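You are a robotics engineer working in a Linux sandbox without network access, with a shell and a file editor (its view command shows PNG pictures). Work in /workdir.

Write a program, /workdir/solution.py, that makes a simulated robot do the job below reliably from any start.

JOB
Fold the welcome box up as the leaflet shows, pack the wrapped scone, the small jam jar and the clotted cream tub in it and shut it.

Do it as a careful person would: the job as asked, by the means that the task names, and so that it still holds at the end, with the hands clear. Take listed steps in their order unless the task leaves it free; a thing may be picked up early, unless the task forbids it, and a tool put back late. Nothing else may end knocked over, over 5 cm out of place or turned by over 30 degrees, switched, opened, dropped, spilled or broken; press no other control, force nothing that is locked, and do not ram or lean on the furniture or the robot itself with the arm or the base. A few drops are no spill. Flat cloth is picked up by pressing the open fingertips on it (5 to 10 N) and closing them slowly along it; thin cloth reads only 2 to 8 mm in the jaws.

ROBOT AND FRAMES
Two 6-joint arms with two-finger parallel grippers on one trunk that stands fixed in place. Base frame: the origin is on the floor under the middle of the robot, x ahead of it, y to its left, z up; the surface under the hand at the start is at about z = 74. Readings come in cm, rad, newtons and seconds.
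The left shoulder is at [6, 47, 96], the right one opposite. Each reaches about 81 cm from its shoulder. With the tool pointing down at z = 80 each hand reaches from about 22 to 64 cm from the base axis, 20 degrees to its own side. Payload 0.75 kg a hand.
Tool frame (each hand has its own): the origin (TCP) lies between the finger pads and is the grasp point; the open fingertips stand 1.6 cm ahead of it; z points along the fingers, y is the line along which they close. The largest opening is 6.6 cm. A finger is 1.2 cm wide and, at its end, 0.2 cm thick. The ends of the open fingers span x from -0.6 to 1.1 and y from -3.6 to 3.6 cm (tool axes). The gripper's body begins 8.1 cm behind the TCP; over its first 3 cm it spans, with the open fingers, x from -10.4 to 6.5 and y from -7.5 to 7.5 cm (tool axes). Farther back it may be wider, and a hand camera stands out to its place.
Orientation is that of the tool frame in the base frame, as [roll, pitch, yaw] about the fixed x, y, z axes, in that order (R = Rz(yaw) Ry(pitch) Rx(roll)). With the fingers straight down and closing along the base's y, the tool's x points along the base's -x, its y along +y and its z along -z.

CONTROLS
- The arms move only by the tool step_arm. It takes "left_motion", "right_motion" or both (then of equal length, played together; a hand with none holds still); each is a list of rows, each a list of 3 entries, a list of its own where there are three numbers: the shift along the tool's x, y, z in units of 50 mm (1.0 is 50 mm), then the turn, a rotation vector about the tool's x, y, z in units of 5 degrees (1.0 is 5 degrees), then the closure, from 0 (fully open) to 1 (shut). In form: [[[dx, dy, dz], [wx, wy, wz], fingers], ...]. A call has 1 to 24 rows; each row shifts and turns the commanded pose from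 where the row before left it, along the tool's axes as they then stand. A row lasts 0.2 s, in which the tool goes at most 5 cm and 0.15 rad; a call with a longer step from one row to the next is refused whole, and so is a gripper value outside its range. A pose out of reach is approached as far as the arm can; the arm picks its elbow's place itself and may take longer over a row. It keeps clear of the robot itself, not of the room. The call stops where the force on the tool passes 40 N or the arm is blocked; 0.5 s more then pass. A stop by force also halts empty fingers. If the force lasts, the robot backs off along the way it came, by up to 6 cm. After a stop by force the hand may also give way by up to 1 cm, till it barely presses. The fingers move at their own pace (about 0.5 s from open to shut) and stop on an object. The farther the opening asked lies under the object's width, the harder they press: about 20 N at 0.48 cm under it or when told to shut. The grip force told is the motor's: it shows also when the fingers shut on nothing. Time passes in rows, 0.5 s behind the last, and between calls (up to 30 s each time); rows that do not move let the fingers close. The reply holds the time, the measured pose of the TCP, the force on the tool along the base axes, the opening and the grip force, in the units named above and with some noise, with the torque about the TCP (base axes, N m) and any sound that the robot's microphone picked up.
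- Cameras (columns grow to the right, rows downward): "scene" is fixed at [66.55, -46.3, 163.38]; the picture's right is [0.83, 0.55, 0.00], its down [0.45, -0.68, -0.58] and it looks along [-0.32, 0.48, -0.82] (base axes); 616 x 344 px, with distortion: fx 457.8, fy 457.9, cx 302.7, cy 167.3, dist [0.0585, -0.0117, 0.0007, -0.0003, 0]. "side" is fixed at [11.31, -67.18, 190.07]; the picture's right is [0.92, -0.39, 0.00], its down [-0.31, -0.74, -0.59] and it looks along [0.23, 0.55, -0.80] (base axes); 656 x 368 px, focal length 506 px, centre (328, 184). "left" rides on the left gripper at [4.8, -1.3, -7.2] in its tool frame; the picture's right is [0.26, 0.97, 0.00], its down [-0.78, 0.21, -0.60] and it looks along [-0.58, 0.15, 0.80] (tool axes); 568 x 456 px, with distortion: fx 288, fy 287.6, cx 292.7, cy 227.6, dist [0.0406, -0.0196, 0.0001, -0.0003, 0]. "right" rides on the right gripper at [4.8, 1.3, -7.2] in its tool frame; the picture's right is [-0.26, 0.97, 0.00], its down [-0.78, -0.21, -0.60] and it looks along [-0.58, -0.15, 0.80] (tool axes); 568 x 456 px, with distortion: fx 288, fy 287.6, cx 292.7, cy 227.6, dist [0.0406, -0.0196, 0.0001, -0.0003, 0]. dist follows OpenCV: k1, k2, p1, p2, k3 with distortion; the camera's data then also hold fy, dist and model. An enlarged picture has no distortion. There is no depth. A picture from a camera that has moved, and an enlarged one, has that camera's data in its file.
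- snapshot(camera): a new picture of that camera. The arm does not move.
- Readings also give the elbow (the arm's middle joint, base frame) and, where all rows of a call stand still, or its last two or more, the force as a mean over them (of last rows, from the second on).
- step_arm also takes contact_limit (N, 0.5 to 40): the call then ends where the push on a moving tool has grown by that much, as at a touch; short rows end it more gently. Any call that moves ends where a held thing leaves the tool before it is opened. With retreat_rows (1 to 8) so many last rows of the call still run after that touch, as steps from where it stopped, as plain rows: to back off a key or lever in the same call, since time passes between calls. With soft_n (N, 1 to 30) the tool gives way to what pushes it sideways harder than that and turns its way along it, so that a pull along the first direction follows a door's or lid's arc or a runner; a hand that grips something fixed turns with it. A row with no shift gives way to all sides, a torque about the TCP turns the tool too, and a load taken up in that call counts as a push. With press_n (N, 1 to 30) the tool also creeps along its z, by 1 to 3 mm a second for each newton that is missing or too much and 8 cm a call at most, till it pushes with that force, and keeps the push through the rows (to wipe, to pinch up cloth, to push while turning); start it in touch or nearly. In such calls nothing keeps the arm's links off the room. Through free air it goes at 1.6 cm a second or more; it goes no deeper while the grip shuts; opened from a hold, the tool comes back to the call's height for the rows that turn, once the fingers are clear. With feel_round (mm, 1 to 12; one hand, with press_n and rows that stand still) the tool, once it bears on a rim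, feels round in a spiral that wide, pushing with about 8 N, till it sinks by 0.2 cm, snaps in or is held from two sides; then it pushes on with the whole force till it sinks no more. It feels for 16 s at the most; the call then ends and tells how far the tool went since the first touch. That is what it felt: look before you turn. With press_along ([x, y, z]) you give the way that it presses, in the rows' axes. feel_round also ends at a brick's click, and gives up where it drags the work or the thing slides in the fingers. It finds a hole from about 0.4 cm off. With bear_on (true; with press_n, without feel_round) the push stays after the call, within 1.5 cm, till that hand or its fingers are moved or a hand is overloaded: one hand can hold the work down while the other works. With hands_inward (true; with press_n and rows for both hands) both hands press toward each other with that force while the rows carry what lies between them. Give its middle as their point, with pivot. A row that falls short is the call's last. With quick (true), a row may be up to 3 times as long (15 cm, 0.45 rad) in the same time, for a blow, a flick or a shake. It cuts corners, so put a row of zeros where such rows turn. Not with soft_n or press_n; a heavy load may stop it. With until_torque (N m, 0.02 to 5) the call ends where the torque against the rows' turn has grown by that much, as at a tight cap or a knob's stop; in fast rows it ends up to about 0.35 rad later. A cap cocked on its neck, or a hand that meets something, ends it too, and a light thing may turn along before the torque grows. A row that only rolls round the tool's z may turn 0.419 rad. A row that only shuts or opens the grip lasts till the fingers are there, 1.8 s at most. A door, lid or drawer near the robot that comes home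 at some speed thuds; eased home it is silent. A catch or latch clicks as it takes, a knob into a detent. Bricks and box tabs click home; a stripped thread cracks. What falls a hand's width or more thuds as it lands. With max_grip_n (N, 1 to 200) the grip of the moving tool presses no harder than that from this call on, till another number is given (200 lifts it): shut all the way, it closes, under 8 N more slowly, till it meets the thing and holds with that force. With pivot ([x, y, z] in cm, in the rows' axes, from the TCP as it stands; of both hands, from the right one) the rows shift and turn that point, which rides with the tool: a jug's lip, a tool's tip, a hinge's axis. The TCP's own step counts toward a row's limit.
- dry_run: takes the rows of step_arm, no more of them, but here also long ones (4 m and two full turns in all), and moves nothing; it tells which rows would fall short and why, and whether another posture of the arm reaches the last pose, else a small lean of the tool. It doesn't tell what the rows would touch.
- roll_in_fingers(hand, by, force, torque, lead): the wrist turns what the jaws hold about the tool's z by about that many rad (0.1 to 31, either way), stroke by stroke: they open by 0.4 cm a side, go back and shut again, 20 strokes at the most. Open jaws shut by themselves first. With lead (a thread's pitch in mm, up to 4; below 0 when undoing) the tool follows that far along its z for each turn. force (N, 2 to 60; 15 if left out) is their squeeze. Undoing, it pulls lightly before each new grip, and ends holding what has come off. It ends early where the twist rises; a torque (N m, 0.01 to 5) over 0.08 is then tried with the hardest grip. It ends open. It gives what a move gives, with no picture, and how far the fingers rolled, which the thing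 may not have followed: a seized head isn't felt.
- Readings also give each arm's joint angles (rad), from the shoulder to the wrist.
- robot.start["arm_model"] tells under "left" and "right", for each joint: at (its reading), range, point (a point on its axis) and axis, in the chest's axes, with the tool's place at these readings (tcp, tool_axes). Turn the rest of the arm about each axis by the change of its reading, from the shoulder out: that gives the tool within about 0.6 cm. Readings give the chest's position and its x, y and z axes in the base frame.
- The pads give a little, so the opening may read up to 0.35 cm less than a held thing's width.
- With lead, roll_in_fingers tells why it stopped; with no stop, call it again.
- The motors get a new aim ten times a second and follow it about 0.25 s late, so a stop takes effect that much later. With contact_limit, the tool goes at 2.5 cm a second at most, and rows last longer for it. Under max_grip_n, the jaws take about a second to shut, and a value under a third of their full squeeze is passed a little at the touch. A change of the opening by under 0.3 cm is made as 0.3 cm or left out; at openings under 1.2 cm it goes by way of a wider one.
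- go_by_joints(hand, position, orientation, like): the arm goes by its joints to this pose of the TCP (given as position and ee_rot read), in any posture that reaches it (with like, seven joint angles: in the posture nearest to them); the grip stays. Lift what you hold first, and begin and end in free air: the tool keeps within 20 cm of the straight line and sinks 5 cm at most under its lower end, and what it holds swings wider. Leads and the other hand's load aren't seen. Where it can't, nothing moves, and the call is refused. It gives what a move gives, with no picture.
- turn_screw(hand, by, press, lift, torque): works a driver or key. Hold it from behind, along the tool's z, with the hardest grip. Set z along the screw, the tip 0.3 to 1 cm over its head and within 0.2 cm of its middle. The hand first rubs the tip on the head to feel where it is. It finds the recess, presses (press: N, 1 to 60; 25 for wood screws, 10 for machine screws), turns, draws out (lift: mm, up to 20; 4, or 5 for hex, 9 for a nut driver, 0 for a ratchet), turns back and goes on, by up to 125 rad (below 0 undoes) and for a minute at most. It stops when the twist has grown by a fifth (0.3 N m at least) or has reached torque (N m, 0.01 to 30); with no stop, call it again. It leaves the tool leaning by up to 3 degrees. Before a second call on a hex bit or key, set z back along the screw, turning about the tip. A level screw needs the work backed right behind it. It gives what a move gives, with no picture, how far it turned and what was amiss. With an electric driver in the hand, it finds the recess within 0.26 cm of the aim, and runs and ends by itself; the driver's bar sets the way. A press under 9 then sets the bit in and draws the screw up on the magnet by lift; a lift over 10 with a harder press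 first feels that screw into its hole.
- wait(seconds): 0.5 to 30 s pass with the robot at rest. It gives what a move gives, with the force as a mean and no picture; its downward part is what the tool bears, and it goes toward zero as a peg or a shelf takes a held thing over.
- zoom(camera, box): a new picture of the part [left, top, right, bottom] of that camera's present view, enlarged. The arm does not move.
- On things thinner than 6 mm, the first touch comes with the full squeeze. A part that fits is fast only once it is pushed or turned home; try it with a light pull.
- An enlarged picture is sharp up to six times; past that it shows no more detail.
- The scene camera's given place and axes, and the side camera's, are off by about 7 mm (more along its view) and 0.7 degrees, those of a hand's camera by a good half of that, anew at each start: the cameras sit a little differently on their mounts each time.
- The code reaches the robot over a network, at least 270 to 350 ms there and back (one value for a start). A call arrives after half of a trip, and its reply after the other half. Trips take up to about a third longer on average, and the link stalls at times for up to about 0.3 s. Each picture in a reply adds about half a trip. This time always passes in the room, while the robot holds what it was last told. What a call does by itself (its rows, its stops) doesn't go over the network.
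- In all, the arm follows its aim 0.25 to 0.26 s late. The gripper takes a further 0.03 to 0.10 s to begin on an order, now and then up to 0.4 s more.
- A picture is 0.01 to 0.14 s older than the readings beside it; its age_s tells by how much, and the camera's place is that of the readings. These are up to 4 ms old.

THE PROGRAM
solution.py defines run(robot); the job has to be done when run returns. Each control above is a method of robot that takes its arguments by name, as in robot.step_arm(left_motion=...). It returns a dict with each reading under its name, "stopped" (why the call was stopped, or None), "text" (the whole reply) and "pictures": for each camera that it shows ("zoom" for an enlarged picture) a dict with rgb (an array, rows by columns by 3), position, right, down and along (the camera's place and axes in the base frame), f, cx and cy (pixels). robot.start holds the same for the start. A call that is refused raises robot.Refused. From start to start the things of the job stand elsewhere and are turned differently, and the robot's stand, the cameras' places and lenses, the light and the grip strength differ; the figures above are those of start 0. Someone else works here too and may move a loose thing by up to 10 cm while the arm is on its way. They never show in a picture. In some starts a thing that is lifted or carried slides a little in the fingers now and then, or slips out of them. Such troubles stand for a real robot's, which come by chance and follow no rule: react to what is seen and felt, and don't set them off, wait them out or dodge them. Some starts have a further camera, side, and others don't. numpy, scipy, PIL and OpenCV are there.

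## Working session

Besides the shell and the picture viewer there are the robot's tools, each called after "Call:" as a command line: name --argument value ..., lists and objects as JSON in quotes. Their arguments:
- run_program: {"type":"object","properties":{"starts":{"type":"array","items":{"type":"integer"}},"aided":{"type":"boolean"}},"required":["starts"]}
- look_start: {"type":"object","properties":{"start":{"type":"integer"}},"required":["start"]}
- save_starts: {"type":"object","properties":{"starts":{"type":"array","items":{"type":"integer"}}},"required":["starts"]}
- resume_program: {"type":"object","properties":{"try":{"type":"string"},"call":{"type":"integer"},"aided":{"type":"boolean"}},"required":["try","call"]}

Start 0 reads:
time_s: 0.0
left_position: [32.4, 14.33, 101.3]
left_ee_rot: [3.133, -0.007, 3.14]
left_wrist_force: [-0.2, 0.6, -0.4]
left_torque: [-0.03, -0.03, -0.02]
left_width: 6.59
left_grip_force: 0.1
left_joint angles: [0.892, 0.22, 0.0, 1.44, 0.0, 1.492, 0.888]
left_elbow: [13.81, 37.4, 123.99]
right_position: [31.21, -16.72, 107.45]
right_ee_rot: [-3.135, -0.007, -3.14]
right_wrist_force: [0.7, 0.0, -0.1]
right_torque: [0.03, -0.02, 0.0]
right_width: 6.59
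right_grip_force: 0.1
right_joint angles: [0.874, 0.127, 0.0, 1.363, 0.002, 1.662, 0.873]
right_elbow: [12.21, -39.6, 125.01]
chest position: [-0.02, 0.01, 95.99]
chest axes: [[1.0, 0.0, 0.0], [0.0, 1.0, 0.0], [0.0, 0.0, 1.0]]
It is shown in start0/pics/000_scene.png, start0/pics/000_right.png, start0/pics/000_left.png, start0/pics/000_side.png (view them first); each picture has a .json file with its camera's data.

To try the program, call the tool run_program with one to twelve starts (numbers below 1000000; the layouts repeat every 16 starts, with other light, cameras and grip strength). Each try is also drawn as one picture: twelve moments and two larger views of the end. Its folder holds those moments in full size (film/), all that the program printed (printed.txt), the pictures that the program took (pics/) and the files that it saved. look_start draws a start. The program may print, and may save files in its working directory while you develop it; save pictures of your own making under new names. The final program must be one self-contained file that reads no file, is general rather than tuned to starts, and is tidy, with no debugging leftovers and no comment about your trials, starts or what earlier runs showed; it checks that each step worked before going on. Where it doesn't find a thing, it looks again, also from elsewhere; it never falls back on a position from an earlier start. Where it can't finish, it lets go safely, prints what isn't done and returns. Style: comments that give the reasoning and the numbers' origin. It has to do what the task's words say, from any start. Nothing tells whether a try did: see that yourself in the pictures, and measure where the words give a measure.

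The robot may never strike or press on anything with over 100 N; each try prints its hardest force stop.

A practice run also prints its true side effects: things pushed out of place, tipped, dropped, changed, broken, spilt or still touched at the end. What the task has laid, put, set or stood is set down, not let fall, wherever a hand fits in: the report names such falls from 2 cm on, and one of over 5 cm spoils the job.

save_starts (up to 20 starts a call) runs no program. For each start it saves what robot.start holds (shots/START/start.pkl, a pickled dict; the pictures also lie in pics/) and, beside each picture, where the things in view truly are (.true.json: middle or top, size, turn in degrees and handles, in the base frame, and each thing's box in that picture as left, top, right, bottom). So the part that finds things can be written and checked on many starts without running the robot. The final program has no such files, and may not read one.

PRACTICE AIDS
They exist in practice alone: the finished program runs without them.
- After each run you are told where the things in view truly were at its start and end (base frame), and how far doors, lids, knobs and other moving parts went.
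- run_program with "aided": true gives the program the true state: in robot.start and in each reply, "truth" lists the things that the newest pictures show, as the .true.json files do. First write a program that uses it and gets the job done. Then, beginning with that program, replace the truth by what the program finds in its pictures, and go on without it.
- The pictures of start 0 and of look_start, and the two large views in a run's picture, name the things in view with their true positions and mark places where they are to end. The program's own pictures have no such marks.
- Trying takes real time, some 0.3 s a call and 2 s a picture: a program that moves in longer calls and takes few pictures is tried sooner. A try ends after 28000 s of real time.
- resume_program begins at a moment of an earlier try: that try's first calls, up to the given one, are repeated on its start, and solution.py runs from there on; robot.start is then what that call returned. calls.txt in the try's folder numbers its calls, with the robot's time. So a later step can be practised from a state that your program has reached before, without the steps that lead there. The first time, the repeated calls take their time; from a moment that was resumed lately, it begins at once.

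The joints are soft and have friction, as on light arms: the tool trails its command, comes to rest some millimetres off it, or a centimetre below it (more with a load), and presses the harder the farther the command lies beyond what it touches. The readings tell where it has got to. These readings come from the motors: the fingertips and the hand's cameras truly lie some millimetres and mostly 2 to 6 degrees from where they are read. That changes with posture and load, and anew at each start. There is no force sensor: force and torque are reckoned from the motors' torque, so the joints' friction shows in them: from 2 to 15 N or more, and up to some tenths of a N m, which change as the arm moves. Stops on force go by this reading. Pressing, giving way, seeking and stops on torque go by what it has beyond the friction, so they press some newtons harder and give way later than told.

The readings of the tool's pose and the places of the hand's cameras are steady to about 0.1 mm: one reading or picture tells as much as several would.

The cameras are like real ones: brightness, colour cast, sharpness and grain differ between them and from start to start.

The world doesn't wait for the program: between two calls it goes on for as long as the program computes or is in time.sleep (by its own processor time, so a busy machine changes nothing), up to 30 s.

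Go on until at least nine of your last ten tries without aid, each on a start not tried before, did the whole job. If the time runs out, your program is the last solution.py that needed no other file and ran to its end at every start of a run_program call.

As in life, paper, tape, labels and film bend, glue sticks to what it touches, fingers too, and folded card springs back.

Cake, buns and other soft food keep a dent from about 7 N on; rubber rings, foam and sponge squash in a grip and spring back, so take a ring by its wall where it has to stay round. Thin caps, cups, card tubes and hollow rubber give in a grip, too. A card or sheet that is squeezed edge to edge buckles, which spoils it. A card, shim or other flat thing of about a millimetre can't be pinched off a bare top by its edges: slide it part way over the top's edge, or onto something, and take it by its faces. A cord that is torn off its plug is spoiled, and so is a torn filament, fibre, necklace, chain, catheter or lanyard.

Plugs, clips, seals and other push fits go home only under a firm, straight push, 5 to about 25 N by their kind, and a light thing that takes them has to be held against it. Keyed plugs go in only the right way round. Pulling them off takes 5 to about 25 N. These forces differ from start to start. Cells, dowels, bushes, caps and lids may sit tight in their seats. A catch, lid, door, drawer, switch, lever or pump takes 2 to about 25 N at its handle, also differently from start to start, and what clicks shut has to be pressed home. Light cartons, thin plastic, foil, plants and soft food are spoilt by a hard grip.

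```bash
cd /workdir; ls -laR . | head -60; for f in start0/pics/*.json; do echo $f; cat $f; echo; done; nproc; free -g; python3 -c "import sys, numpy, scipy, cv2, PIL; print(sys.version, numpy.__version__, scipy.__version__, cv2.__version__, PIL.__version__)"
```

```text
.:
total 16
drwxr-xr-x  4 agent agent 4096 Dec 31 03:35 .
drwxr-xr-x 22 root  root  4096 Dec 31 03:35 ..
drwxr-xr-x  2 agent agent 4096 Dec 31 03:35 pics
drwxr-xr-x  3 agent agent 4096 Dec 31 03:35 start0

./pics:
total 8
drwxr-xr-x 2 agent agent 4096 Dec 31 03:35 .
drwxr-xr-x 4 agent agent 4096 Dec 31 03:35 ..

./start0:
total 12
drwxr-xr-x 3 agent agent 4096 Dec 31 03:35 .
drwxr-xr-x 4 agent agent 4096 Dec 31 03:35 ..
drwxr-xr-x 2 agent agent 4096 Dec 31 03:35 pics

./start0/pics:
total 1292
drwxr-xr-x 2 agent agent   4096 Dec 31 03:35 .
drwxr-xr-x 3 agent agent   4096 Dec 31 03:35 ..
-rw-r--r-- 1 agent agent    275 Jan  1  1970 000_left.json
-rw-r--r-- 1 agent agent 317893 Jan  1  1970 000_left.png
-rw-r--r-- 1 agent agent    275 Jan  1  1970 000_right.json
-rw-r--r-- 1 agent agent 290579 Jan  1  1970 000_right.png
-rw-r--r-- 1 agent agent    274 Jan  1  1970 000_scene.json
-rw-r--r-- 1 agent agent 309960 Jan  1  1970 000_scene.png
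-rw-r--r-- 1 agent agent    196 Jan  1  1970 000_side.json
-rw-r--r-- 1 agent agent 375452 Jan  1  1970 000_side.png
start0/pics/000_left.json
{"position": [27.62, 12.95, 108.63], "right": [-0.2557, 0.9667, 0.0109], "down": [0.7799, 0.1996, 0.5933], "along": [0.5714, 0.1602, -0.8049], "f": 288.0, "cx": 292.7, "cy": 227.6, "fy": 287.6, "dist": [0.0406, -0.0196, 0.0001, -0.0003, 0], "model": "radial", "age_s": 0.047}
start0/pics/000_right.json
{"position": [26.44, -15.42, 114.75], "right": [0.2536, 0.9673, -0.0076], "down": [0.7806, -0.2, 0.5921], "along": [0.5713, -0.1561, -0.8058], "f": 288.0, "cx": 292.7, "cy": 227.6, "fy": 287.6, "dist": [0.0406, -0.0196, 0.0001, -0.0003, 0], "model": "radial", "age_s": 0.034}
start0/pics/000_scene.json
{"position": [66.55, -46.3, 163.38], "right": [0.8336, 0.5523, 0.0], "down": [0.4515, -0.6815, -0.5759], "along": [-0.3181, 0.4801, -0.8175], "f": 457.8, "cx": 302.7, "cy": 167.3, "fy": 457.9, "dist": [0.0585, -0.0117, 0.0007, -0.0003, 0], "model": "radial", "age_s": 0.032}
start0/pics/000_side.json
{"position": [11.31, -67.18, 190.07], "right": [0.9213, -0.389, 0.0], "down": [-0.3128, -0.7408, -0.5944], "along": [0.2312, 0.5476, -0.8042], "f": 505.5, "cx": 328.0, "cy": 184.0, "age_s": 0.027}
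2
               total        used        free      shared  buff/cache   available
Mem:               3           0           3           0           0           3
Swap:              0           0           0
3.13.15 (main, Aug  5 2026, 12:25:43) [GCC 15.3.0] 2.3.5 1.16.1 4.12.0 12.3.0
```

View /workdir/start0/pics/000_scene.png

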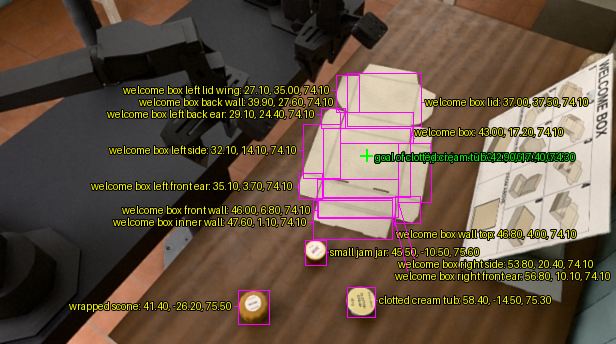

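View /workdir/start0/pics/000_right.png

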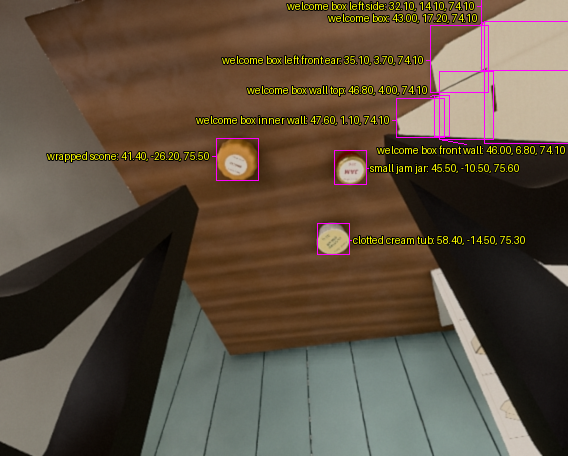

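View /workdir/start0/pics/000_left.png

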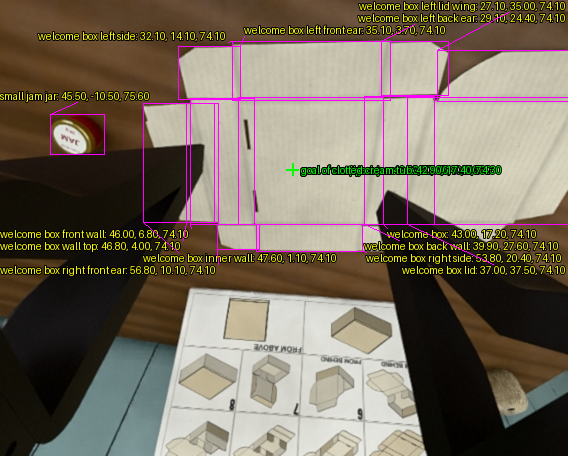

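View /workdir/start0/pics/000_side.png

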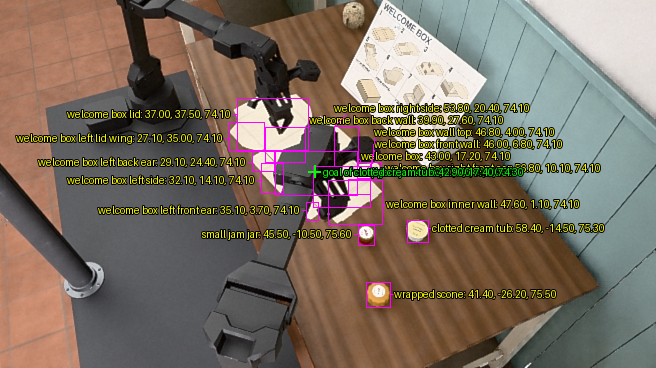

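Call:
save_starts --starts '[0,1,2,3,4,5,6,7,8,9,10,11,12,13,14,15]'

```text
shots/0: start.pkl, pics/000_scene.true.json, pics/000_right.true.json, pics/000_left.true.json, pics/000_side.true.json
shots/1: start.pkl, pics/000_scene.true.json, pics/000_right.true.json, pics/000_left.true.json, pics/000_side.true.json
shots/2: start.pkl, pics/000_scene.true.json, pics/000_right.true.json, pics/000_left.true.json, pics/000_side.true.json
shots/3: start.pkl, pics/000_scene.true.json, pics/000_right.true.json, pics/000_left.true.json, pics/000_side.true.json
shots/4: start.pkl, pics/000_scene.true.json, pics/000_right.true.json, pics/000_left.true.json, pics/000_side.true.json
shots/5: start.pkl, pics/000_scene.true.json, pics/000_right.true.json, pics/000_left.true.json, pics/000_side.true.json
shots/6: start.pkl, pics/000_scene.true.json, pics/000_right.true.json, pics/000_left.true.json, pics/000_side.true.json
shots/7: start.pkl, pics/000_scene.true.json, pics/000_right.true.json, pics/000_left.true.json, pics/000_side.true.json
shots/8: start.pkl, pics/000_scene.true.json, pics/000_right.true.json, pics/000_left.true.json, pics/000_side.true.json
shots/9: start.pkl, pics/000_scene.true.json, pics/000_right.true.json, pics/000_left.true.json, pics/000_side.true.json
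shots/10: start.pkl, pics/000_scene.true.json, pics/000_right.true.json, pics/000_left.true.json, pics/000_side.true.json
shots/11: start.pkl, pics/000_scene.true.json, pics/000_right.true.json, pics/000_left.true.json, pics/000_side.true.json
shots/12: start.pkl, pics/000_scene.true.json, pics/000_right.true.json, pics/000_left.true.json, pics/000_side.true.json
shots/13: start.pkl, pics/000_scene.true.json, pics/000_right.true.json, pics/000_left.true.json, pics/000_side.true.json
shots/14: start.pkl, pics/000_scene.true.json, pics/000_right.true.json, pics/000_left.true.json, pics/000_side.true.json
shots/15: start.pkl, pics/000_scene.true.json, pics/000_right.true.json, pics/000_left.true.json, pics/000_side.true.json
```

```bash
cd /workdir; ls -la shots/0 shots/0/pics; cat shots/0/pics/000_scene.true.json; echo; cat shots/0/pics/000_left.true.json | head -c 3000; python3 - <<'E'
import pickle
d=pickle.load(open('shots/0/start.pkl','rb'))
for k,v in d.items():
    if k=='pictures':
        for c,p in v.items(): print(c,{a:(b if a!='rgb' else b.shape) for a,b in p.items()})
    else: print(k,':',v)
E
```

```text
shots/0:
total 2864
drwxr-xr-x  3 agent agent    4096 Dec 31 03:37 .
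drwxr-xr-x 18 agent agent    4096 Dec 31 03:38 ..
drwxr-xr-x  2 agent agent    4096 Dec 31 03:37 pics
-rw-r--r--  1 agent agent 2919303 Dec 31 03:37 start.pkl

shots/0/pics:
total 1268
drwxr-xr-x 2 agent agent   4096 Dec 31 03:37 .
drwxr-xr-x 3 agent agent   4096 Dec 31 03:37 ..
-rw-r--r-- 1 agent agent    275 Jan  1  1970 000_left.json
-rw-r--r-- 1 agent agent 308245 Jan  1  1970 000_left.png
-rw-r--r-- 1 agent agent   3171 Jan  1  1970 000_left.true.json
-rw-r--r-- 1 agent agent    275 Jan  1  1970 000_right.json
-rw-r--r-- 1 agent agent 285878 Jan  1  1970 000_right.png
-rw-r--r-- 1 agent agent   3058 Jan  1  1970 000_right.true.json
-rw-r--r-- 1 agent agent    274 Jan  1  1970 000_scene.json
-rw-r--r-- 1 agent agent 292288 Jan  1  1970 000_scene.png
-rw-r--r-- 1 agent agent   3238 Jan  1  1970 000_scene.true.json
-rw-r--r-- 1 agent agent    196 Jan  1  1970 000_side.json
-rw-r--r-- 1 agent agent 364270 Jan  1  1970 000_side.png
-rw-r--r-- 1 agent agent   3239 Jan  1  1970 000_side.true.json
{"time_s": 0.0, "things": [{"name": "welcome box", "centre": [43.0, 17.2, 74.1], "size": [17.3, 16.3, 0.3], "yaw": 16.0, "tilt": 0, "foot_top_z": [74.0, 74.3], "box": [323, 128, 410, 197]}, {"name": "wrapped scone", "centre": [41.4, -26.2, 75.5], "size": [5.6, 5.6, 3.1], "yaw": 56.0, "tilt": 0, "foot_top_z": [74.0, 77.1], "box": [238, 290, 269, 324]}, {"name": "welcome box inside", "top": [42.9, 17.4, 74.3], "size": [14.6, 12.6], "yaw": 16.0}, {"name": "small jam jar", "centre": [45.5, -10.5, 75.6], "size": [4.3, 4.3, 3.2], "yaw": -101.0, "tilt": 0, "foot_top_z": [74.0, 77.2], "box": [305, 240, 326, 265]}, {"name": "clotted cream tub", "centre": [58.4, -14.5, 75.3], "size": [5.4, 5.4, 2.6], "yaw": -50.0, "tilt": 0, "foot_top_z": [74.0, 76.6], "box": [347, 287, 375, 317]}, {"name":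 "welcome box left side", "centre": [32.1, 14.1, 74.1], "moves": "turns", "axis": [-0.28, 0.96, 0.0], "pivot": [34.6, 14.8, 74.1], "now": -0.0, "shut_open": [90.0, 0.0], "box": [303, 124, 340, 178]}, {"name": "welcome box left front ear", "centre": [35.1, 3.7, 74.1], "handles": [[36.8, 1.9, 74.1]], "moves": "turns", "axis": [-0.96, -0.28, 0.0], "pivot": [34.2, 6.5, 74.1], "now": -0.0, "shut_open": [90.0, 0.0], "box": [299, 173, 322, 199]}, {"name": "welcome box left back ear", "centre": [29.1, 24.4, 74.1], "handles": [[29.5, 26.9, 74.1]], "moves": "turns", "axis": [0.96, 0.28, 0.0], "pivot": [29.8, 21.5, 74.1], "now": 0.0, "shut_open": [90.0, 0.0], "box": [321, 108, 345, 128]}, {"name": "welcome box front wall", "centre": [46.0, 6.8, 74.1], "moves": "turns", "axis": [-0.96, -0.28, 0.0], "pivot": [45.2, 9.4, 74.1], "now": -0.0, "shut_open": [90.0, 0.0], "box": [317, 179, 398, 217]}, {"name": "welcome box back wall", "centre": [39.9, 27.6, 74.1], "moves": "turns", "axis": [0.96, 0.28, 0.0], "pivot": [40.7, 25.1, 74.1], "now": -0.0, "shut_open": [90.0, 0.0], "box": [340, 112, 413, 143]}, {"name": "welcome box wall top", "centre": [46.8, 4.0, 74.1], "moves": "turns", "axis": [-0.96, -0.28, 0.0], "pivot": [46.7, 4.3, 74.1], "now": -0.0, "shut_open": [90.0, 0.0], "box": [318, 198, 392, 218]}, {"name": "welcome box inner wall", "centre": [47.6, 1.1, 74.1], "handles": [[48.1, -0.6, 74.1]], "moves": "turns", "axis": [-0.96, -0.28, 0.0], "pivot": [46.9, 3.7, 74.1], "now": -0.0, "shut_open": [90.0, 0.0], "box": [313, 200, 392, 239]}, {"name": "welcome box left lid wing", "centre": [27.1, 35.0, 74.1], "handles": [[25.2, 35.7, 74.1]], "moves": "turns", "axis": [-0.28, 0.96, 0.0], "pivot": [29.2, 35.2, 74.1], "now": 0.0, "shut_open": [90.0, 0.0], "box": [336, 75, 359, 112]}, {"name":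 "welcome box right side", "centre": [53.8, 20.4, 74.1], "moves": "turns", "axis": [0.28, -0.96, 0.0], "pivot": [51.3, 19.6, 74.1], "now": -0.0, "shut_open": [90.0, 0.0], "box": [398, 143, 431, 202]}, {"name": "welcome box lid", "centre": [37.0, 37.5, 74.1], "moves": "turns", "axis": [0.96, 0.28, 0.0], "pivot": [39.2, 30.1, 74.1], "now": 0.0, "shut_open": [90.0, 0.0], "box": [347, 73, 421, 126]}, {"name": "welcome box right front ear", "centre": [56.8, 10.1, 74.1], "handles": [[57.0, 7.8, 74.1]], "moves": "turns", "axis": [-0.96, -0.28, 0.0], "pivot": [56.1, 12.9, 74.1], "now": -0.0, "shut_open": [90.0, 0.0], "box": [395, 196, 420, 223]}]}
{"time_s": 0.0, "things": [{"name": "welcome box", "centre": [43.0, 17.2, 74.1], "size": [17.3, 16.3, 0.3], "yaw": 16.0, "tilt": 0, "foot_top_z": [74.0, 74.3], "box": [238, 97, 383, 224]}, {"name": "wrapped scone", "centre": [41.4, -26.2, 75.5], "size": [5.6, 5.6, 3.1], "yaw": 56.0, "tilt": 0, "foot_top_z": [74.0, 77.1]}, {"name": "welcome box inside", "top": [42.9, 17.4, 74.3], "size": [14.6, 12.6], "yaw": 16.0}, {"name": "small jam jar", "centre": [45.5, -10.5, 75.6], "size": [4.3, 4.3, 3.2], "yaw": -101.0, "tilt": 0, "foot_top_z": [74.0, 77.2], "box": [50, 114, 104, 154]}, {"name": "clotted cream tub", "centre": [58.4, -14.5, 75.3], "size": [5.4, 5.4, 2.6], "yaw": -50.0, "tilt": 0, "foot_top_z": [74.0, 76.6]}, {"name": "welcome box left side", "centre": [32.1, 14.1, 74.1], "moves": "turns", "axis": [-0.28, 0.96, 0.0], "pivot": [34.6, 14.8, 74.1], "now": -0.0, "shut_open": [90.0, 0.0], "box": [232, 41, 390, 100]}, {"name": "welcome box left front ear", "centre": [35.1, 3.7, 74.1], "handles": [[36.8, 1.9, 74.1]], "moves": "turns", "axis": [-0.96, -0.28, 0.0], "pivot": [34.2, 6.5, 74.1], "now": -0.0, "shut_open": [90.0, 0.0], "box": [178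, 46, 240, 99]}, {"name": "welcome box left back ear", "centre": [29.1, 24.4, 74.1], "handles": [[29.5, 26.9, 74.1]], "moves": "turns", "axis": [0.96, 0.28, 0.0], "pivot": [29.8, 21.5, 74.1], "now": 0.0, "shut_open": [90.0, 0.0], "box": [381, 41, 448, 95]}, {"name": "welcome box front wall", "centre": [46.0, 6.8, 74.1], "moves": "turns", "axis": [-0.96, -0.28, 0.0], "pivot": [45.2, 9.4, 74.1], "now": -0.0, "shut_open": [90.0, 0.0], "box": [190, 98, 254, 224]}, {"name": "welcome box back wall", "centre": [39.9, 27.6, 74.1], "moves": "turns", "axis": [0.96, 0.28, 0.0], "pivot": [40.7, 25.1, 74.1], "now": -0.0, "shut_open": [90.0, 0.0], "box": [364, 96, 434, 224]}, {"name": "welcome box wall top", "centre": [46.8, 4.0, 74.1], "moves": "turns", "axis": [-0.96, -0.28, 0.0], "pivot": [46.7, 4.3, 74.1], "now": -0.0, "shut_open": [90.0, 0.0], "box": [186, 103, 218, 222]}, {"name": "welcome box inner wall", "centre": [47.6, 1.1, 74.1], "handles": [[48.1, -0.6, 74.1]], "moves": "turns", "axis": [-0.96, -0.28, 0.0], "pivot": [46.9, 3.7, 74.1], "now": -0.0, "shut_open": [90.0, 0.0], "box": [143, 103, 214, 222]}, {"name": "welcome box left lid wing", "centre": [27.1, 35.0, 74.1], "handles": [[25.2, 35.7, 74.1]], "moves": "turns", "axis": [-0.28, 0.96, 0.0], "pivot": [29.2, 35.2, 74.1], "now": 0.0, "shut_open": [90.0, 0.0], "box": [437, 50, 579, 101]}, {"name": "welcome box right side", "centre": [53.8, 20.4, 74.1], "moves": "turns", "axis": [0.28, -0.96, 0.0], "pivot": [51.3, 19.6, 74.1], "now": -0.0, "shut_open": [90.0, 0.0], "box": [256, 224, 362, 251]}, {"name": "welcome box lid", "centre": [37.0, 37.5, 74.1], "moves": "turns", "axis": [0.96, 0.28, 0.0], "pivot": [39.2, 30.1, 74.1], "now": 0.0, "shut_open": [90.0, 0.0], "box": [407, 97, 580, 224]}, {"name": "welcome box right front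 ear", "centre": [56.8, 10.1, 74.1], "handlstopped : None
text : time_s: 0.0
left_position: [32.4, 14.33, 101.3]
left_ee_rot: [3.133, -0.007, 3.14]
left_wrist_force: [-0.2, 0.6, -0.4]
left_torque: [-0.03, -0.03, -0.02]
left_width: 6.59
left_grip_force: 0.1
left_joint angles: [0.892, 0.22, 0.0, 1.44, 0.0, 1.492, 0.888]
left_elbow: [13.81, 37.4, 123.99]
right_position: [31.21, -16.72, 107.45]
right_ee_rot: [-3.135, -0.007, -3.14]
right_wrist_force: [0.7, 0.0, -0.1]
right_torque: [0.03, -0.02, 0.0]
right_width: 6.59
right_grip_force: 0.1
right_joint angles: [0.874, 0.127, 0.0, 1.363, 0.002, 1.662, 0.873]
right_elbow: [12.21, -39.6, 125.01]
chest position: [-0.02, 0.01, 95.99]
chest axes: [[1.0, 0.0, 0.0], [0.0, 1.0, 0.0], [0.0, 0.0, 1.0]]
time_s : 0.0
left_position : [32.4, 14.33, 101.3]
left_ee_rot : [3.133, -0.007, 3.14]
left_wrist_force : [-0.2, 0.6, -0.4]
left_torque : [-0.03, -0.03, -0.02]
left_width : 6.59
left_grip_force : 0.1
left_joint angles : [0.892, 0.22, 0.0, 1.44, 0.0, 1.492, 0.888]
left_elbow : [13.81, 37.4, 123.99]
right_position : [31.21, -16.72, 107.45]
right_ee_rot : [-3.135, -0.007, -3.14]
right_wrist_force : [0.7, 0.0, -0.1]
right_torque : [0.03, -0.02, 0.0]
right_width : 6.59
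right_grip_force : 0.1
right_joint angles : [0.874, 0.127, 0.0, 1.363, 0.002, 1.662, 0.873]
right_elbow : [12.21, -39.6, 125.01]
chest position : [-0.02, 0.01, 95.99]
chest axes : [[1.0, 0.0, 0.0], [0.0, 1.0, 0.0], [0.0, 0.0, 1.0]]
scene {'position': array([ 66.55, -46.3 , 163.38]), 'right': array([0.8336, 0.5523, 0.    ]), 'down': array([ 0.4515, -0.6815, -0.5759]), 'along': array([-0.3181,  0.4801, -0.8175]), 'f': 457.8, 'cx': 302.7, 'cy': 167.3, 'fy': 457.9, 'dist': array([ 0.0585, -0.0117,  0.0007, -0.0003,  0.    ]), 'model': 'radial', 'age_s': 0.032, 'rgb': (344, 616, 3)}
right {'position': array([ 26.44, -15.42, 114.75]), 'right': array([ 0.2536,  0.9673, -0.0076]), 'down': array([ 0.7806, -0.2   ,  0.5921]), 'along': array([ 0.5713, -0.1561, -0.8058]), 'f': 288.0, 'cx': 292.7, 'cy': 227.6, 'fy': 287.6, 'dist': array([ 0.0406, -0.0196,  0.0001, -0.0003,  0.    ]), 'model': 'radial', 'age_s': 0.034, 'rgb': (456, 568, 3)}
left {'position': array([ 27.62,  12.95, 108.63]), 'right': array([-0.2557,  0.9667,  0.0109]), 'down': array([0.7799, 0.1996, 0.5933]), 'along': array([ 0.5714,  0.1602, -0.8049]), 'f': 288.0, 'cx': 292.7, 'cy': 227.6, 'fy': 287.6, 'dist': array([ 0.0406, -0.0196,  0.0001, -0.0003,  0.    ]), 'model': 'radial', 'age_s': 0.047, 'rgb': (456, 568, 3)}
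side {'position': array([ 11.31, -67.18, 190.07]), 'right': array([ 0.9213, -0.389 ,  0.    ]), 'down': array([-0.3128, -0.7408, -0.5944]), 'along': array([ 0.2312,  0.5476, -0.8042]), 'f': 505.5, 'cx': 328.0, 'cy': 184.0, 'age_s': 0.027, 'rgb': (368, 656, 3)}
arm_model : {'left': {'at': [0.89099, 0.22061, 0.0, 1.44059, 0.00017, 1.49261, 0.88925], 'range': [[-3.05433, 3.05433], [-1.81514, 1.22173], [0.0, 0.0], [0.03491, 3.10669], [-3.05433, 3.05433], [-1.8326, 2.19911], [-3.05433, 3.05433]], 'point': [[6.0, 47.0, -4.8], [6.0, 47.0, 0.0], [6.0, 47.0, 0.0], [13.78, 37.38, 27.97], [26.3, 21.88, 26.16], [32.56, 14.14, 25.26], [32.48, 14.24, 14.79]], 'axis': [[0.0, 0.0, -1.0], [0.7777, 0.6286, 0.0], [0.0, 0.0, 0.0], [0.7777, 0.6286, 0.0], [-0.626, 0.7745, 0.0903], [0.7777, 0.6286, -0.0002], [0.0078, -0.0093, 0.9999]], 'slides': [False, False, False, False, False, False, False], 'tcp': [32.41, 14.33, 5.29], 'tool_axes': [[-1.0, 0.001, 0.007], [0.001, 1.0, 0.0093], [-0.007, 0.0093, -0.9999]]}, 'right': {'at': [0.87511, 0.12671, 0.0, 1.3631, 0.00227, 1.66208, 0.87266], 'range': [[-3.05433, 3.05433], [-1.81514, 1.22173], [0.0, 0.0], [0.03491, 3.10669], [-3.05433, 3.05433], [-1.8326, 2.19911], [-3.05433, 3.05433]], 'point': [[6.0, -47.0, -4.81], [6.0, -47.0, 0.0], [6.0, -47.0, 0.0], [12.21, -39.56, 29.01], [24.99, -24.25, 30.63], [31.38, -16.6, 31.44], [31.29, -16.67, 20.96]], 'axis': [[0.0, 0.0, 1.0], [-0.7676, 0.6409, 0.0], [0.0, 0.0, 0.0], [-0.7676, 0.6409, 0.0], [0.6388, 0.7651, 0.081], [-0.7678, 0.6407, 0.0023], [-0.0083, -0.0064, -0.9999]], 'slides': [False, False, False, False, False, False, False], 'tcp': [31.22, -16.73, 11.46], 'tool_axes': [[-1.0, -0.0018, 0.0075], [-0.0018, 1.0, -0.0064], [-0.0075, -0.0064, -1.0]]}}
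```

```bash
cd /workdir; python3 - <<'E'
import pickle, json, glob
import numpy as np
from PIL import Image
for s in range(16):
    d=pickle.load(open(f'shots/{s}/start.pkl','rb'))
    th={}
    for f in glob.glob(f'shots/{s}/pics/*.true.json'):
        for t in json.load(open(f))['things']: th[t['name']]=t
    b=th['welcome box']
    print(s, list(d['pictures']), 'box',b['centre'],b['size'],b['yaw'], 'inside', th['welcome box inside']['size'], '| L',d['left_position'],'R',d['right_position'], 'chest', d['chest position'])
    print('   ', [(n,th[n]['centre'],th[n]['size']) for n in ('wrapped scone','small jam jar','clotted cream tub') if n in th], [n for n in th if 'welcome box' not in n and n not in ('wrapped scone','small jam jar','clotted cream tub')], len(th))
ims=[pickle.load(open(f'shots/{s}/start.pkl','rb'))['pictures']['scene']['rgb'] for s in range(16)]
print([i.shape for i in ims])
H=max(i.shape[0] for i in ims);W=max(i.shape[1] for i in ims)
for k in range(2):
    M=np.zeros((H*4,W*2,3),np.uint8)
    for j in range(8):
        i=ims[k*8+j]; M[(j//2)*H:(j//2)*H+i.shape[0],(j%2)*W:(j%2)*W+i.shape[1]]=i
    Image.fromarray(M).save(f'/tmp/scenes{k}.png')
E
```

```text
0 ['scene', 'right', 'left', 'side'] box [43.0, 17.2, 74.1] [17.3, 16.3, 0.3] 16.0 inside [14.6, 12.6] | L [32.4, 14.33, 101.3] R [31.21, -16.72, 107.45] chest [-0.02, 0.01, 95.99]
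    [('wrapped scone', [41.4, -26.2, 75.5], [5.6, 5.6, 3.1]), ('small jam jar', [45.5, -10.5, 75.6], [4.3, 4.3, 3.2]), ('clotted cream tub', [58.4, -14.5, 75.3], [5.4, 5.4, 2.6])] [] 16
1 ['scene', 'right', 'left', 'side'] box [36.4, 11.7, 74.1] [17.3, 16.3, 0.3] -16.0 inside [14.6, 12.6] | L [33.23, 12.25, 102.38] R [27.36, -9.67, 107.02] chest [0.0, 0.01, 95.98]
    [('wrapped scone', [51.1, -14.9, 75.5], [5.6, 5.6, 3.1]), ('small jam jar', [60.1, 5.5, 75.6], [4.3, 4.3, 3.2]), ('clotted cream tub', [30.2, -15.6, 75.3], [5.4, 5.4, 2.6])] [] 16
2 ['scene', 'right', 'left', 'side'] box [28.7, 6.4, 74.1] [17.3, 16.3, 0.3] -5.0 inside [14.6, 12.6] | L [35.04, 5.13, 102.45] R [35.28, -29.71, 101.53] chest [0.01, 0.01, 96.03]
    [('wrapped scone', [40.0, -20.4, 75.5], [5.6, 5.6, 3.1]), ('small jam jar', [48.3, -20.1, 75.6], [4.3, 4.3, 3.2]), ('clotted cream tub', [42.8, -34.6, 75.3], [5.4, 5.4, 2.6])] [] 16
3 ['scene', 'right', 'left', 'side'] box [45.2, 22.0, 74.1] [17.3, 16.3, 0.3] 17.0 inside [14.6, 12.6] | L [33.71, 10.75, 104.42] R [32.86, -13.23, 104.15] chest [-0.01, 0.01, 96.0]
    [('wrapped scone', [57.6, -10.6, 75.5], [5.6, 5.6, 3.1]), ('small jam jar', [47.7, -9.0, 75.6], [4.3, 4.3, 3.2]), ('clotted cream tub', [38.4, -25.6, 75.3], [5.4, 5.4, 2.6])] [] 16
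4 ['scene', 'right', 'left', 'side'] box [41.1, 24.1, 74.1] [17.3, 16.3, 0.3] 16.0 inside [14.6, 12.6] | L [35.09, 22.79, 106.72] R [35.04, -5.06, 100.48] chest [0.01, -0.01, 96.0]
    [('wrapped scone', [30.9, -1.5, 75.5], [5.6, 5.6, 3.1]), ('small jam jar', [62.6, 9.2, 75.6], [4.3, 4.3, 3.2]), ('clotted cream tub', [43.9, -12.1, 75.3], [5.4, 5.4, 2.6])] [] 16
5 ['scene', 'right', 'left', 'side'] box [44.8, 3.0, 74.1] [17.3, 16.3, 0.3] -6.0 inside [14.6, 12.6] | L [34.67, 7.1, 101.09] R [35.64, -21.9, 104.52] chest [-0.01, -0.01, 96.01]
    [('wrapped scone', [61.6, -16.2, 75.5], [5.6, 5.6, 3.1]), ('small jam jar', [44.7, -21.6, 75.6], [4.3, 4.3, 3.2]), ('clotted cream tub', [38.3, -30.2, 75.3], [5.4, 5.4, 2.6])] [] 16
6 ['scene', 'right', 'left', 'side'] box [45.4, 17.6, 74.1] [17.3, 16.3, 0.3] 19.0 inside [14.6, 12.6] | L [36.79, 19.92, 101.61] R [32.59, -13.77, 99.33] chest [0.01, -0.0, 95.99]
    [('wrapped scone', [32.2, -7.6, 75.5], [5.6, 5.6, 3.1]), ('small jam jar', [50.2, -4.5, 75.6], [4.3, 4.3, 3.2]), ('clotted cream tub', [46.9, -15.6, 75.3], [5.4, 5.4, 2.6])] [] 16
7 ['scene', 'right', 'left', 'side'] box [38.1, 24.6, 74.1] [17.3, 16.3, 0.3] 26.0 inside [14.6, 12.6] | L [36.08, 21.15, 102.79] R [27.64, -8.79, 106.66] chest [0.0, -0.0, 96.01]
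    [('wrapped scone', [43.4, -4.2, 75.5], [5.6, 5.6, 3.1]), ('small jam jar', [30.4, -10.7, 75.6], [4.3, 4.3, 3.2]), ('clotted cream tub', [50.9, -16.0, 75.3], [5.4, 5.4, 2.6])] ['leaflet'] 16
8 ['scene', 'right', 'left', 'side'] box [47.9, 19.6, 74.1] [17.3, 16.3, 0.3] -6.0 inside [14.6, 12.6] | L [32.11, 14.93, 101.35] R [33.19, -12.23, 98.42] chest [0.0, 0.02, 95.99]
    [('wrapped scone', [53.0, -8.5, 75.5], [5.6, 5.6, 3.1]), ('small jam jar', [37.6, -7.3, 75.6], [4.3, 4.3, 3.2]), ('clotted cream tub', [34.0, -17.1, 75.3], [5.4, 5.4, 2.6])] [] 16
9 ['scene', 'right', 'left', 'side'] box [40.3, 12.2, 74.1] [17.3, 16.3, 0.3] -1.0 inside [14.6, 12.6] | L [34.3, 9.04, 97.65] R [43.39, -27.99, 101.79] chest [-0.0, 0.01, 96.02]
    [('wrapped scone', [34.9, -14.4, 75.5], [5.6, 5.6, 3.1]), ('small jam jar', [50.1, -16.2, 75.6], [4.3, 4.3, 3.2]), ('clotted cream tub', [28.6, -24.7, 75.3], [5.4, 5.4, 2.6])] [] 16
10 ['scene', 'right', 'left', 'side'] box [46.8, 7.2, 74.1] [17.3, 16.3, 0.3] 12.0 inside [14.6, 12.6] | L [34.77, 6.79, 101.3] R [35.29, -22.49, 105.0] chest [-0.02, 0.0, 96.02]
    [('wrapped scone', [45.0, -20.7, 75.5], [5.6, 5.6, 3.1]), ('small jam jar', [34.2, -26.5, 75.6], [4.3, 4.3, 3.2]), ('clotted cream tub', [65.6, -10.0, 75.3], [5.4, 5.4, 2.6])] [] 16
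11 ['scene', 'right', 'left', 'side'] box [48.2, 15.4, 74.1] [17.3, 16.3, 0.3] -5.0 inside [14.6, 12.6] | L [33.87, 10.49, 104.35] R [38.24, -16.79, 97.06] chest [-0.0, -0.01, 96.0]
    [('wrapped scone', [31.4, -21.9, 75.5], [5.6, 5.6, 3.1]), ('small jam jar', [45.1, -15.9, 75.6], [4.3, 4.3, 3.2]), ('clotted cream tub', [63.1, -25.2, 75.3], [5.4, 5.4, 2.6])] [] 16
12 ['scene', 'right', 'left', 'side'] box [38.6, 21.2, 74.1] [17.3, 16.3, 0.3] 4.0 inside [14.6, 12.6] | L [37.03, 19.45, 102.0] R [38.6, -16.01, 97.26] chest [-0.0, -0.01, 96.01]
    [('wrapped scone', [41.2, -9.7, 75.5], [5.6, 5.6, 3.1]), ('small jam jar', [53.9, -17.1, 75.6], [4.3, 4.3, 3.2]), ('clotted cream tub', [28.3, -16.8, 75.3], [5.4, 5.4, 2.6])] [] 16
13 ['scene', 'right', 'left', 'side'] box [36.5, 9.6, 74.1] [17.3, 16.3, 0.3] 8.0 inside [14.6, 12.6] | L [34.48, 8.24, 102.56] R [35.42, -22.26, 102.63] chest [0.0, 0.0, 96.01]
    [('wrapped scone', [56.1, -11.2, 75.5], [5.6, 5.6, 3.1]), ('small jam jar', [37.9, -16.4, 75.6], [4.3, 4.3, 3.2]), ('clotted cream tub', [36.8, -26.2, 75.3], [5.4, 5.4, 2.6])] [] 16
14 ['scene', 'right', 'left', 'side'] box [45.4, 21.7, 74.1] [17.3, 16.3, 0.3] 17.0 inside [14.6, 12.6] | L [35.52, 22.05, 103.39] R [28.83, -2.78, 101.28] chest [-0.01, 0.01, 96.01]
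    [('wrapped scone', [50.4, -3.2, 75.5], [5.6, 5.6, 3.1]), ('small jam jar', [29.7, 8.1, 75.6], [4.3, 4.3, 3.2]), ('clotted cream tub', [44.1, -12.8, 75.3], [5.4, 5.4, 2.6])] [] 16
15 ['scene', 'right', 'left', 'side'] box [47.4, 28.8, 74.1] [17.3, 16.3, 0.3] 17.0 inside [14.6, 12.6] | L [39.09, 26.61, 107.11] R [35.14, -4.26, 101.08] chest [0.01, 0.01, 96.02]
    [('wrapped scone', [50.6, -2.9, 75.5], [5.6, 5.6, 3.1]), ('small jam jar', [34.4, -7.2, 75.6], [4.3, 4.3, 3.2]), ('clotted cream tub', [59.3, 3.1, 75.3], [5.4, 5.4, 2.6])] [] 16
[(344, 616, 3), (344, 616, 3), (344, 616, 3), (344, 616, 3), (344, 616, 3), (344, 616, 3), (344, 616, 3), (344, 616, 3), (344, 616, 3), (344, 616, 3), (344, 616, 3), (344, 616, 3), (344, 616, 3), (344, 616, 3), (344, 616, 3), (344, 616, 3)]
```

View /tmp/scenes0.png

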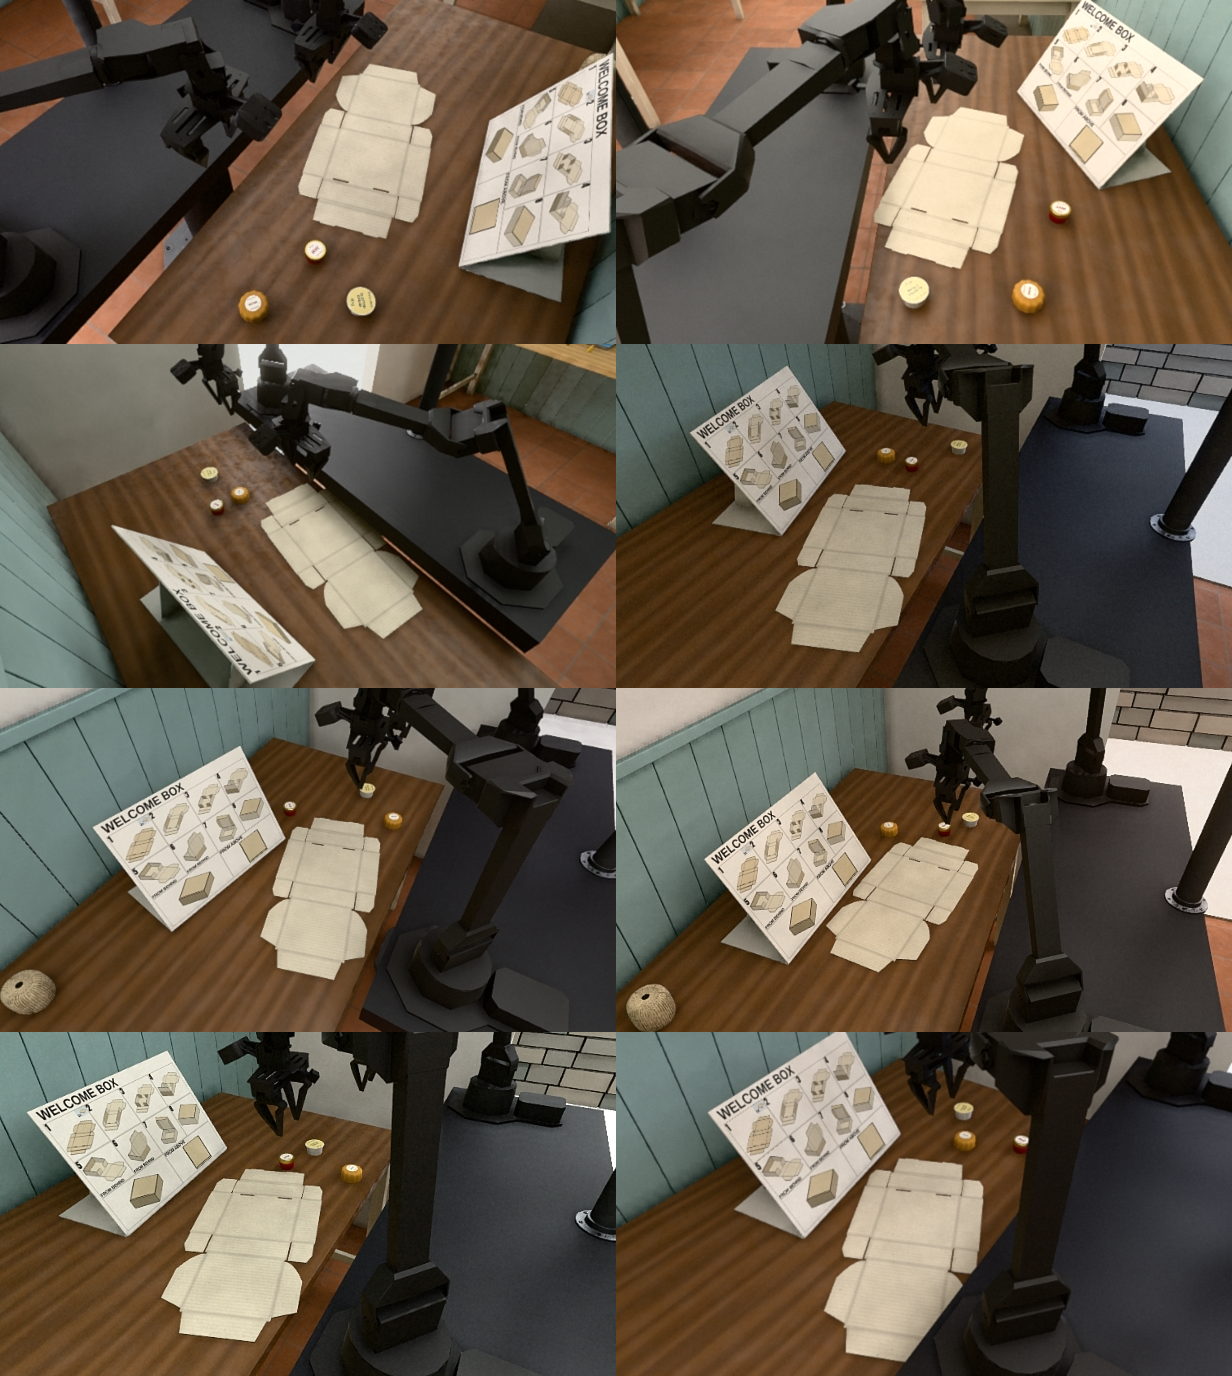

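View /tmp/scenes1.png

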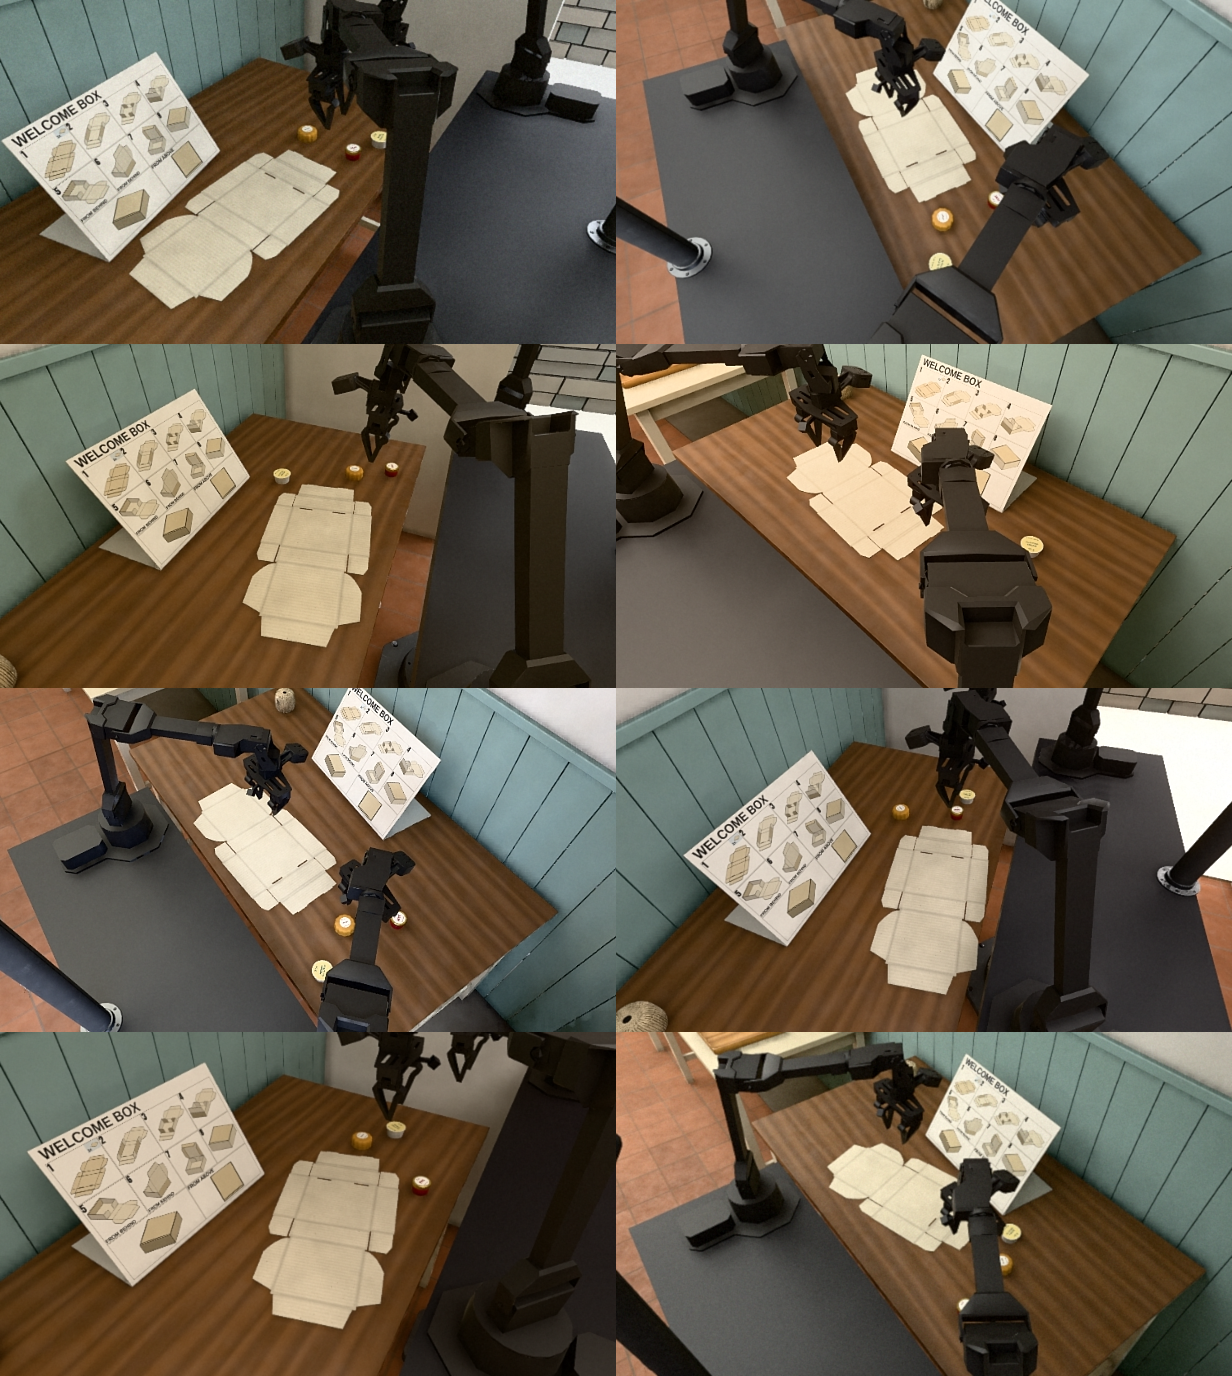

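```bash
cd /workdir; cat > solution.py <<'E'
import numpy as np
from PIL import Image
def run(robot):
    print(robot.start.keys())
    for t in robot.start.get('truth', []): print(t)
    r = robot.zoom(camera='scene', box=[20, 15, 240, 210])
    print(r['text']); p=r['pictures']['zoom']; print({k:(v if k!='rgb' else v.shape) for k,v in p.items()})
    for i,b in enumerate([[25,40,125,140],[100,20,200,120],[55,110,155,210],[130,75,230,175]]):
        r = robot.zoom(camera='scene', box=b)
        p=r['pictures']['zoom']; print({k:(v if k!='rgb' else v.shape) for k,v in p.items()})
    r = robot.zoom(camera='scene', box=[150, 125, 340, 320])
E
```

```text
(no output)
```

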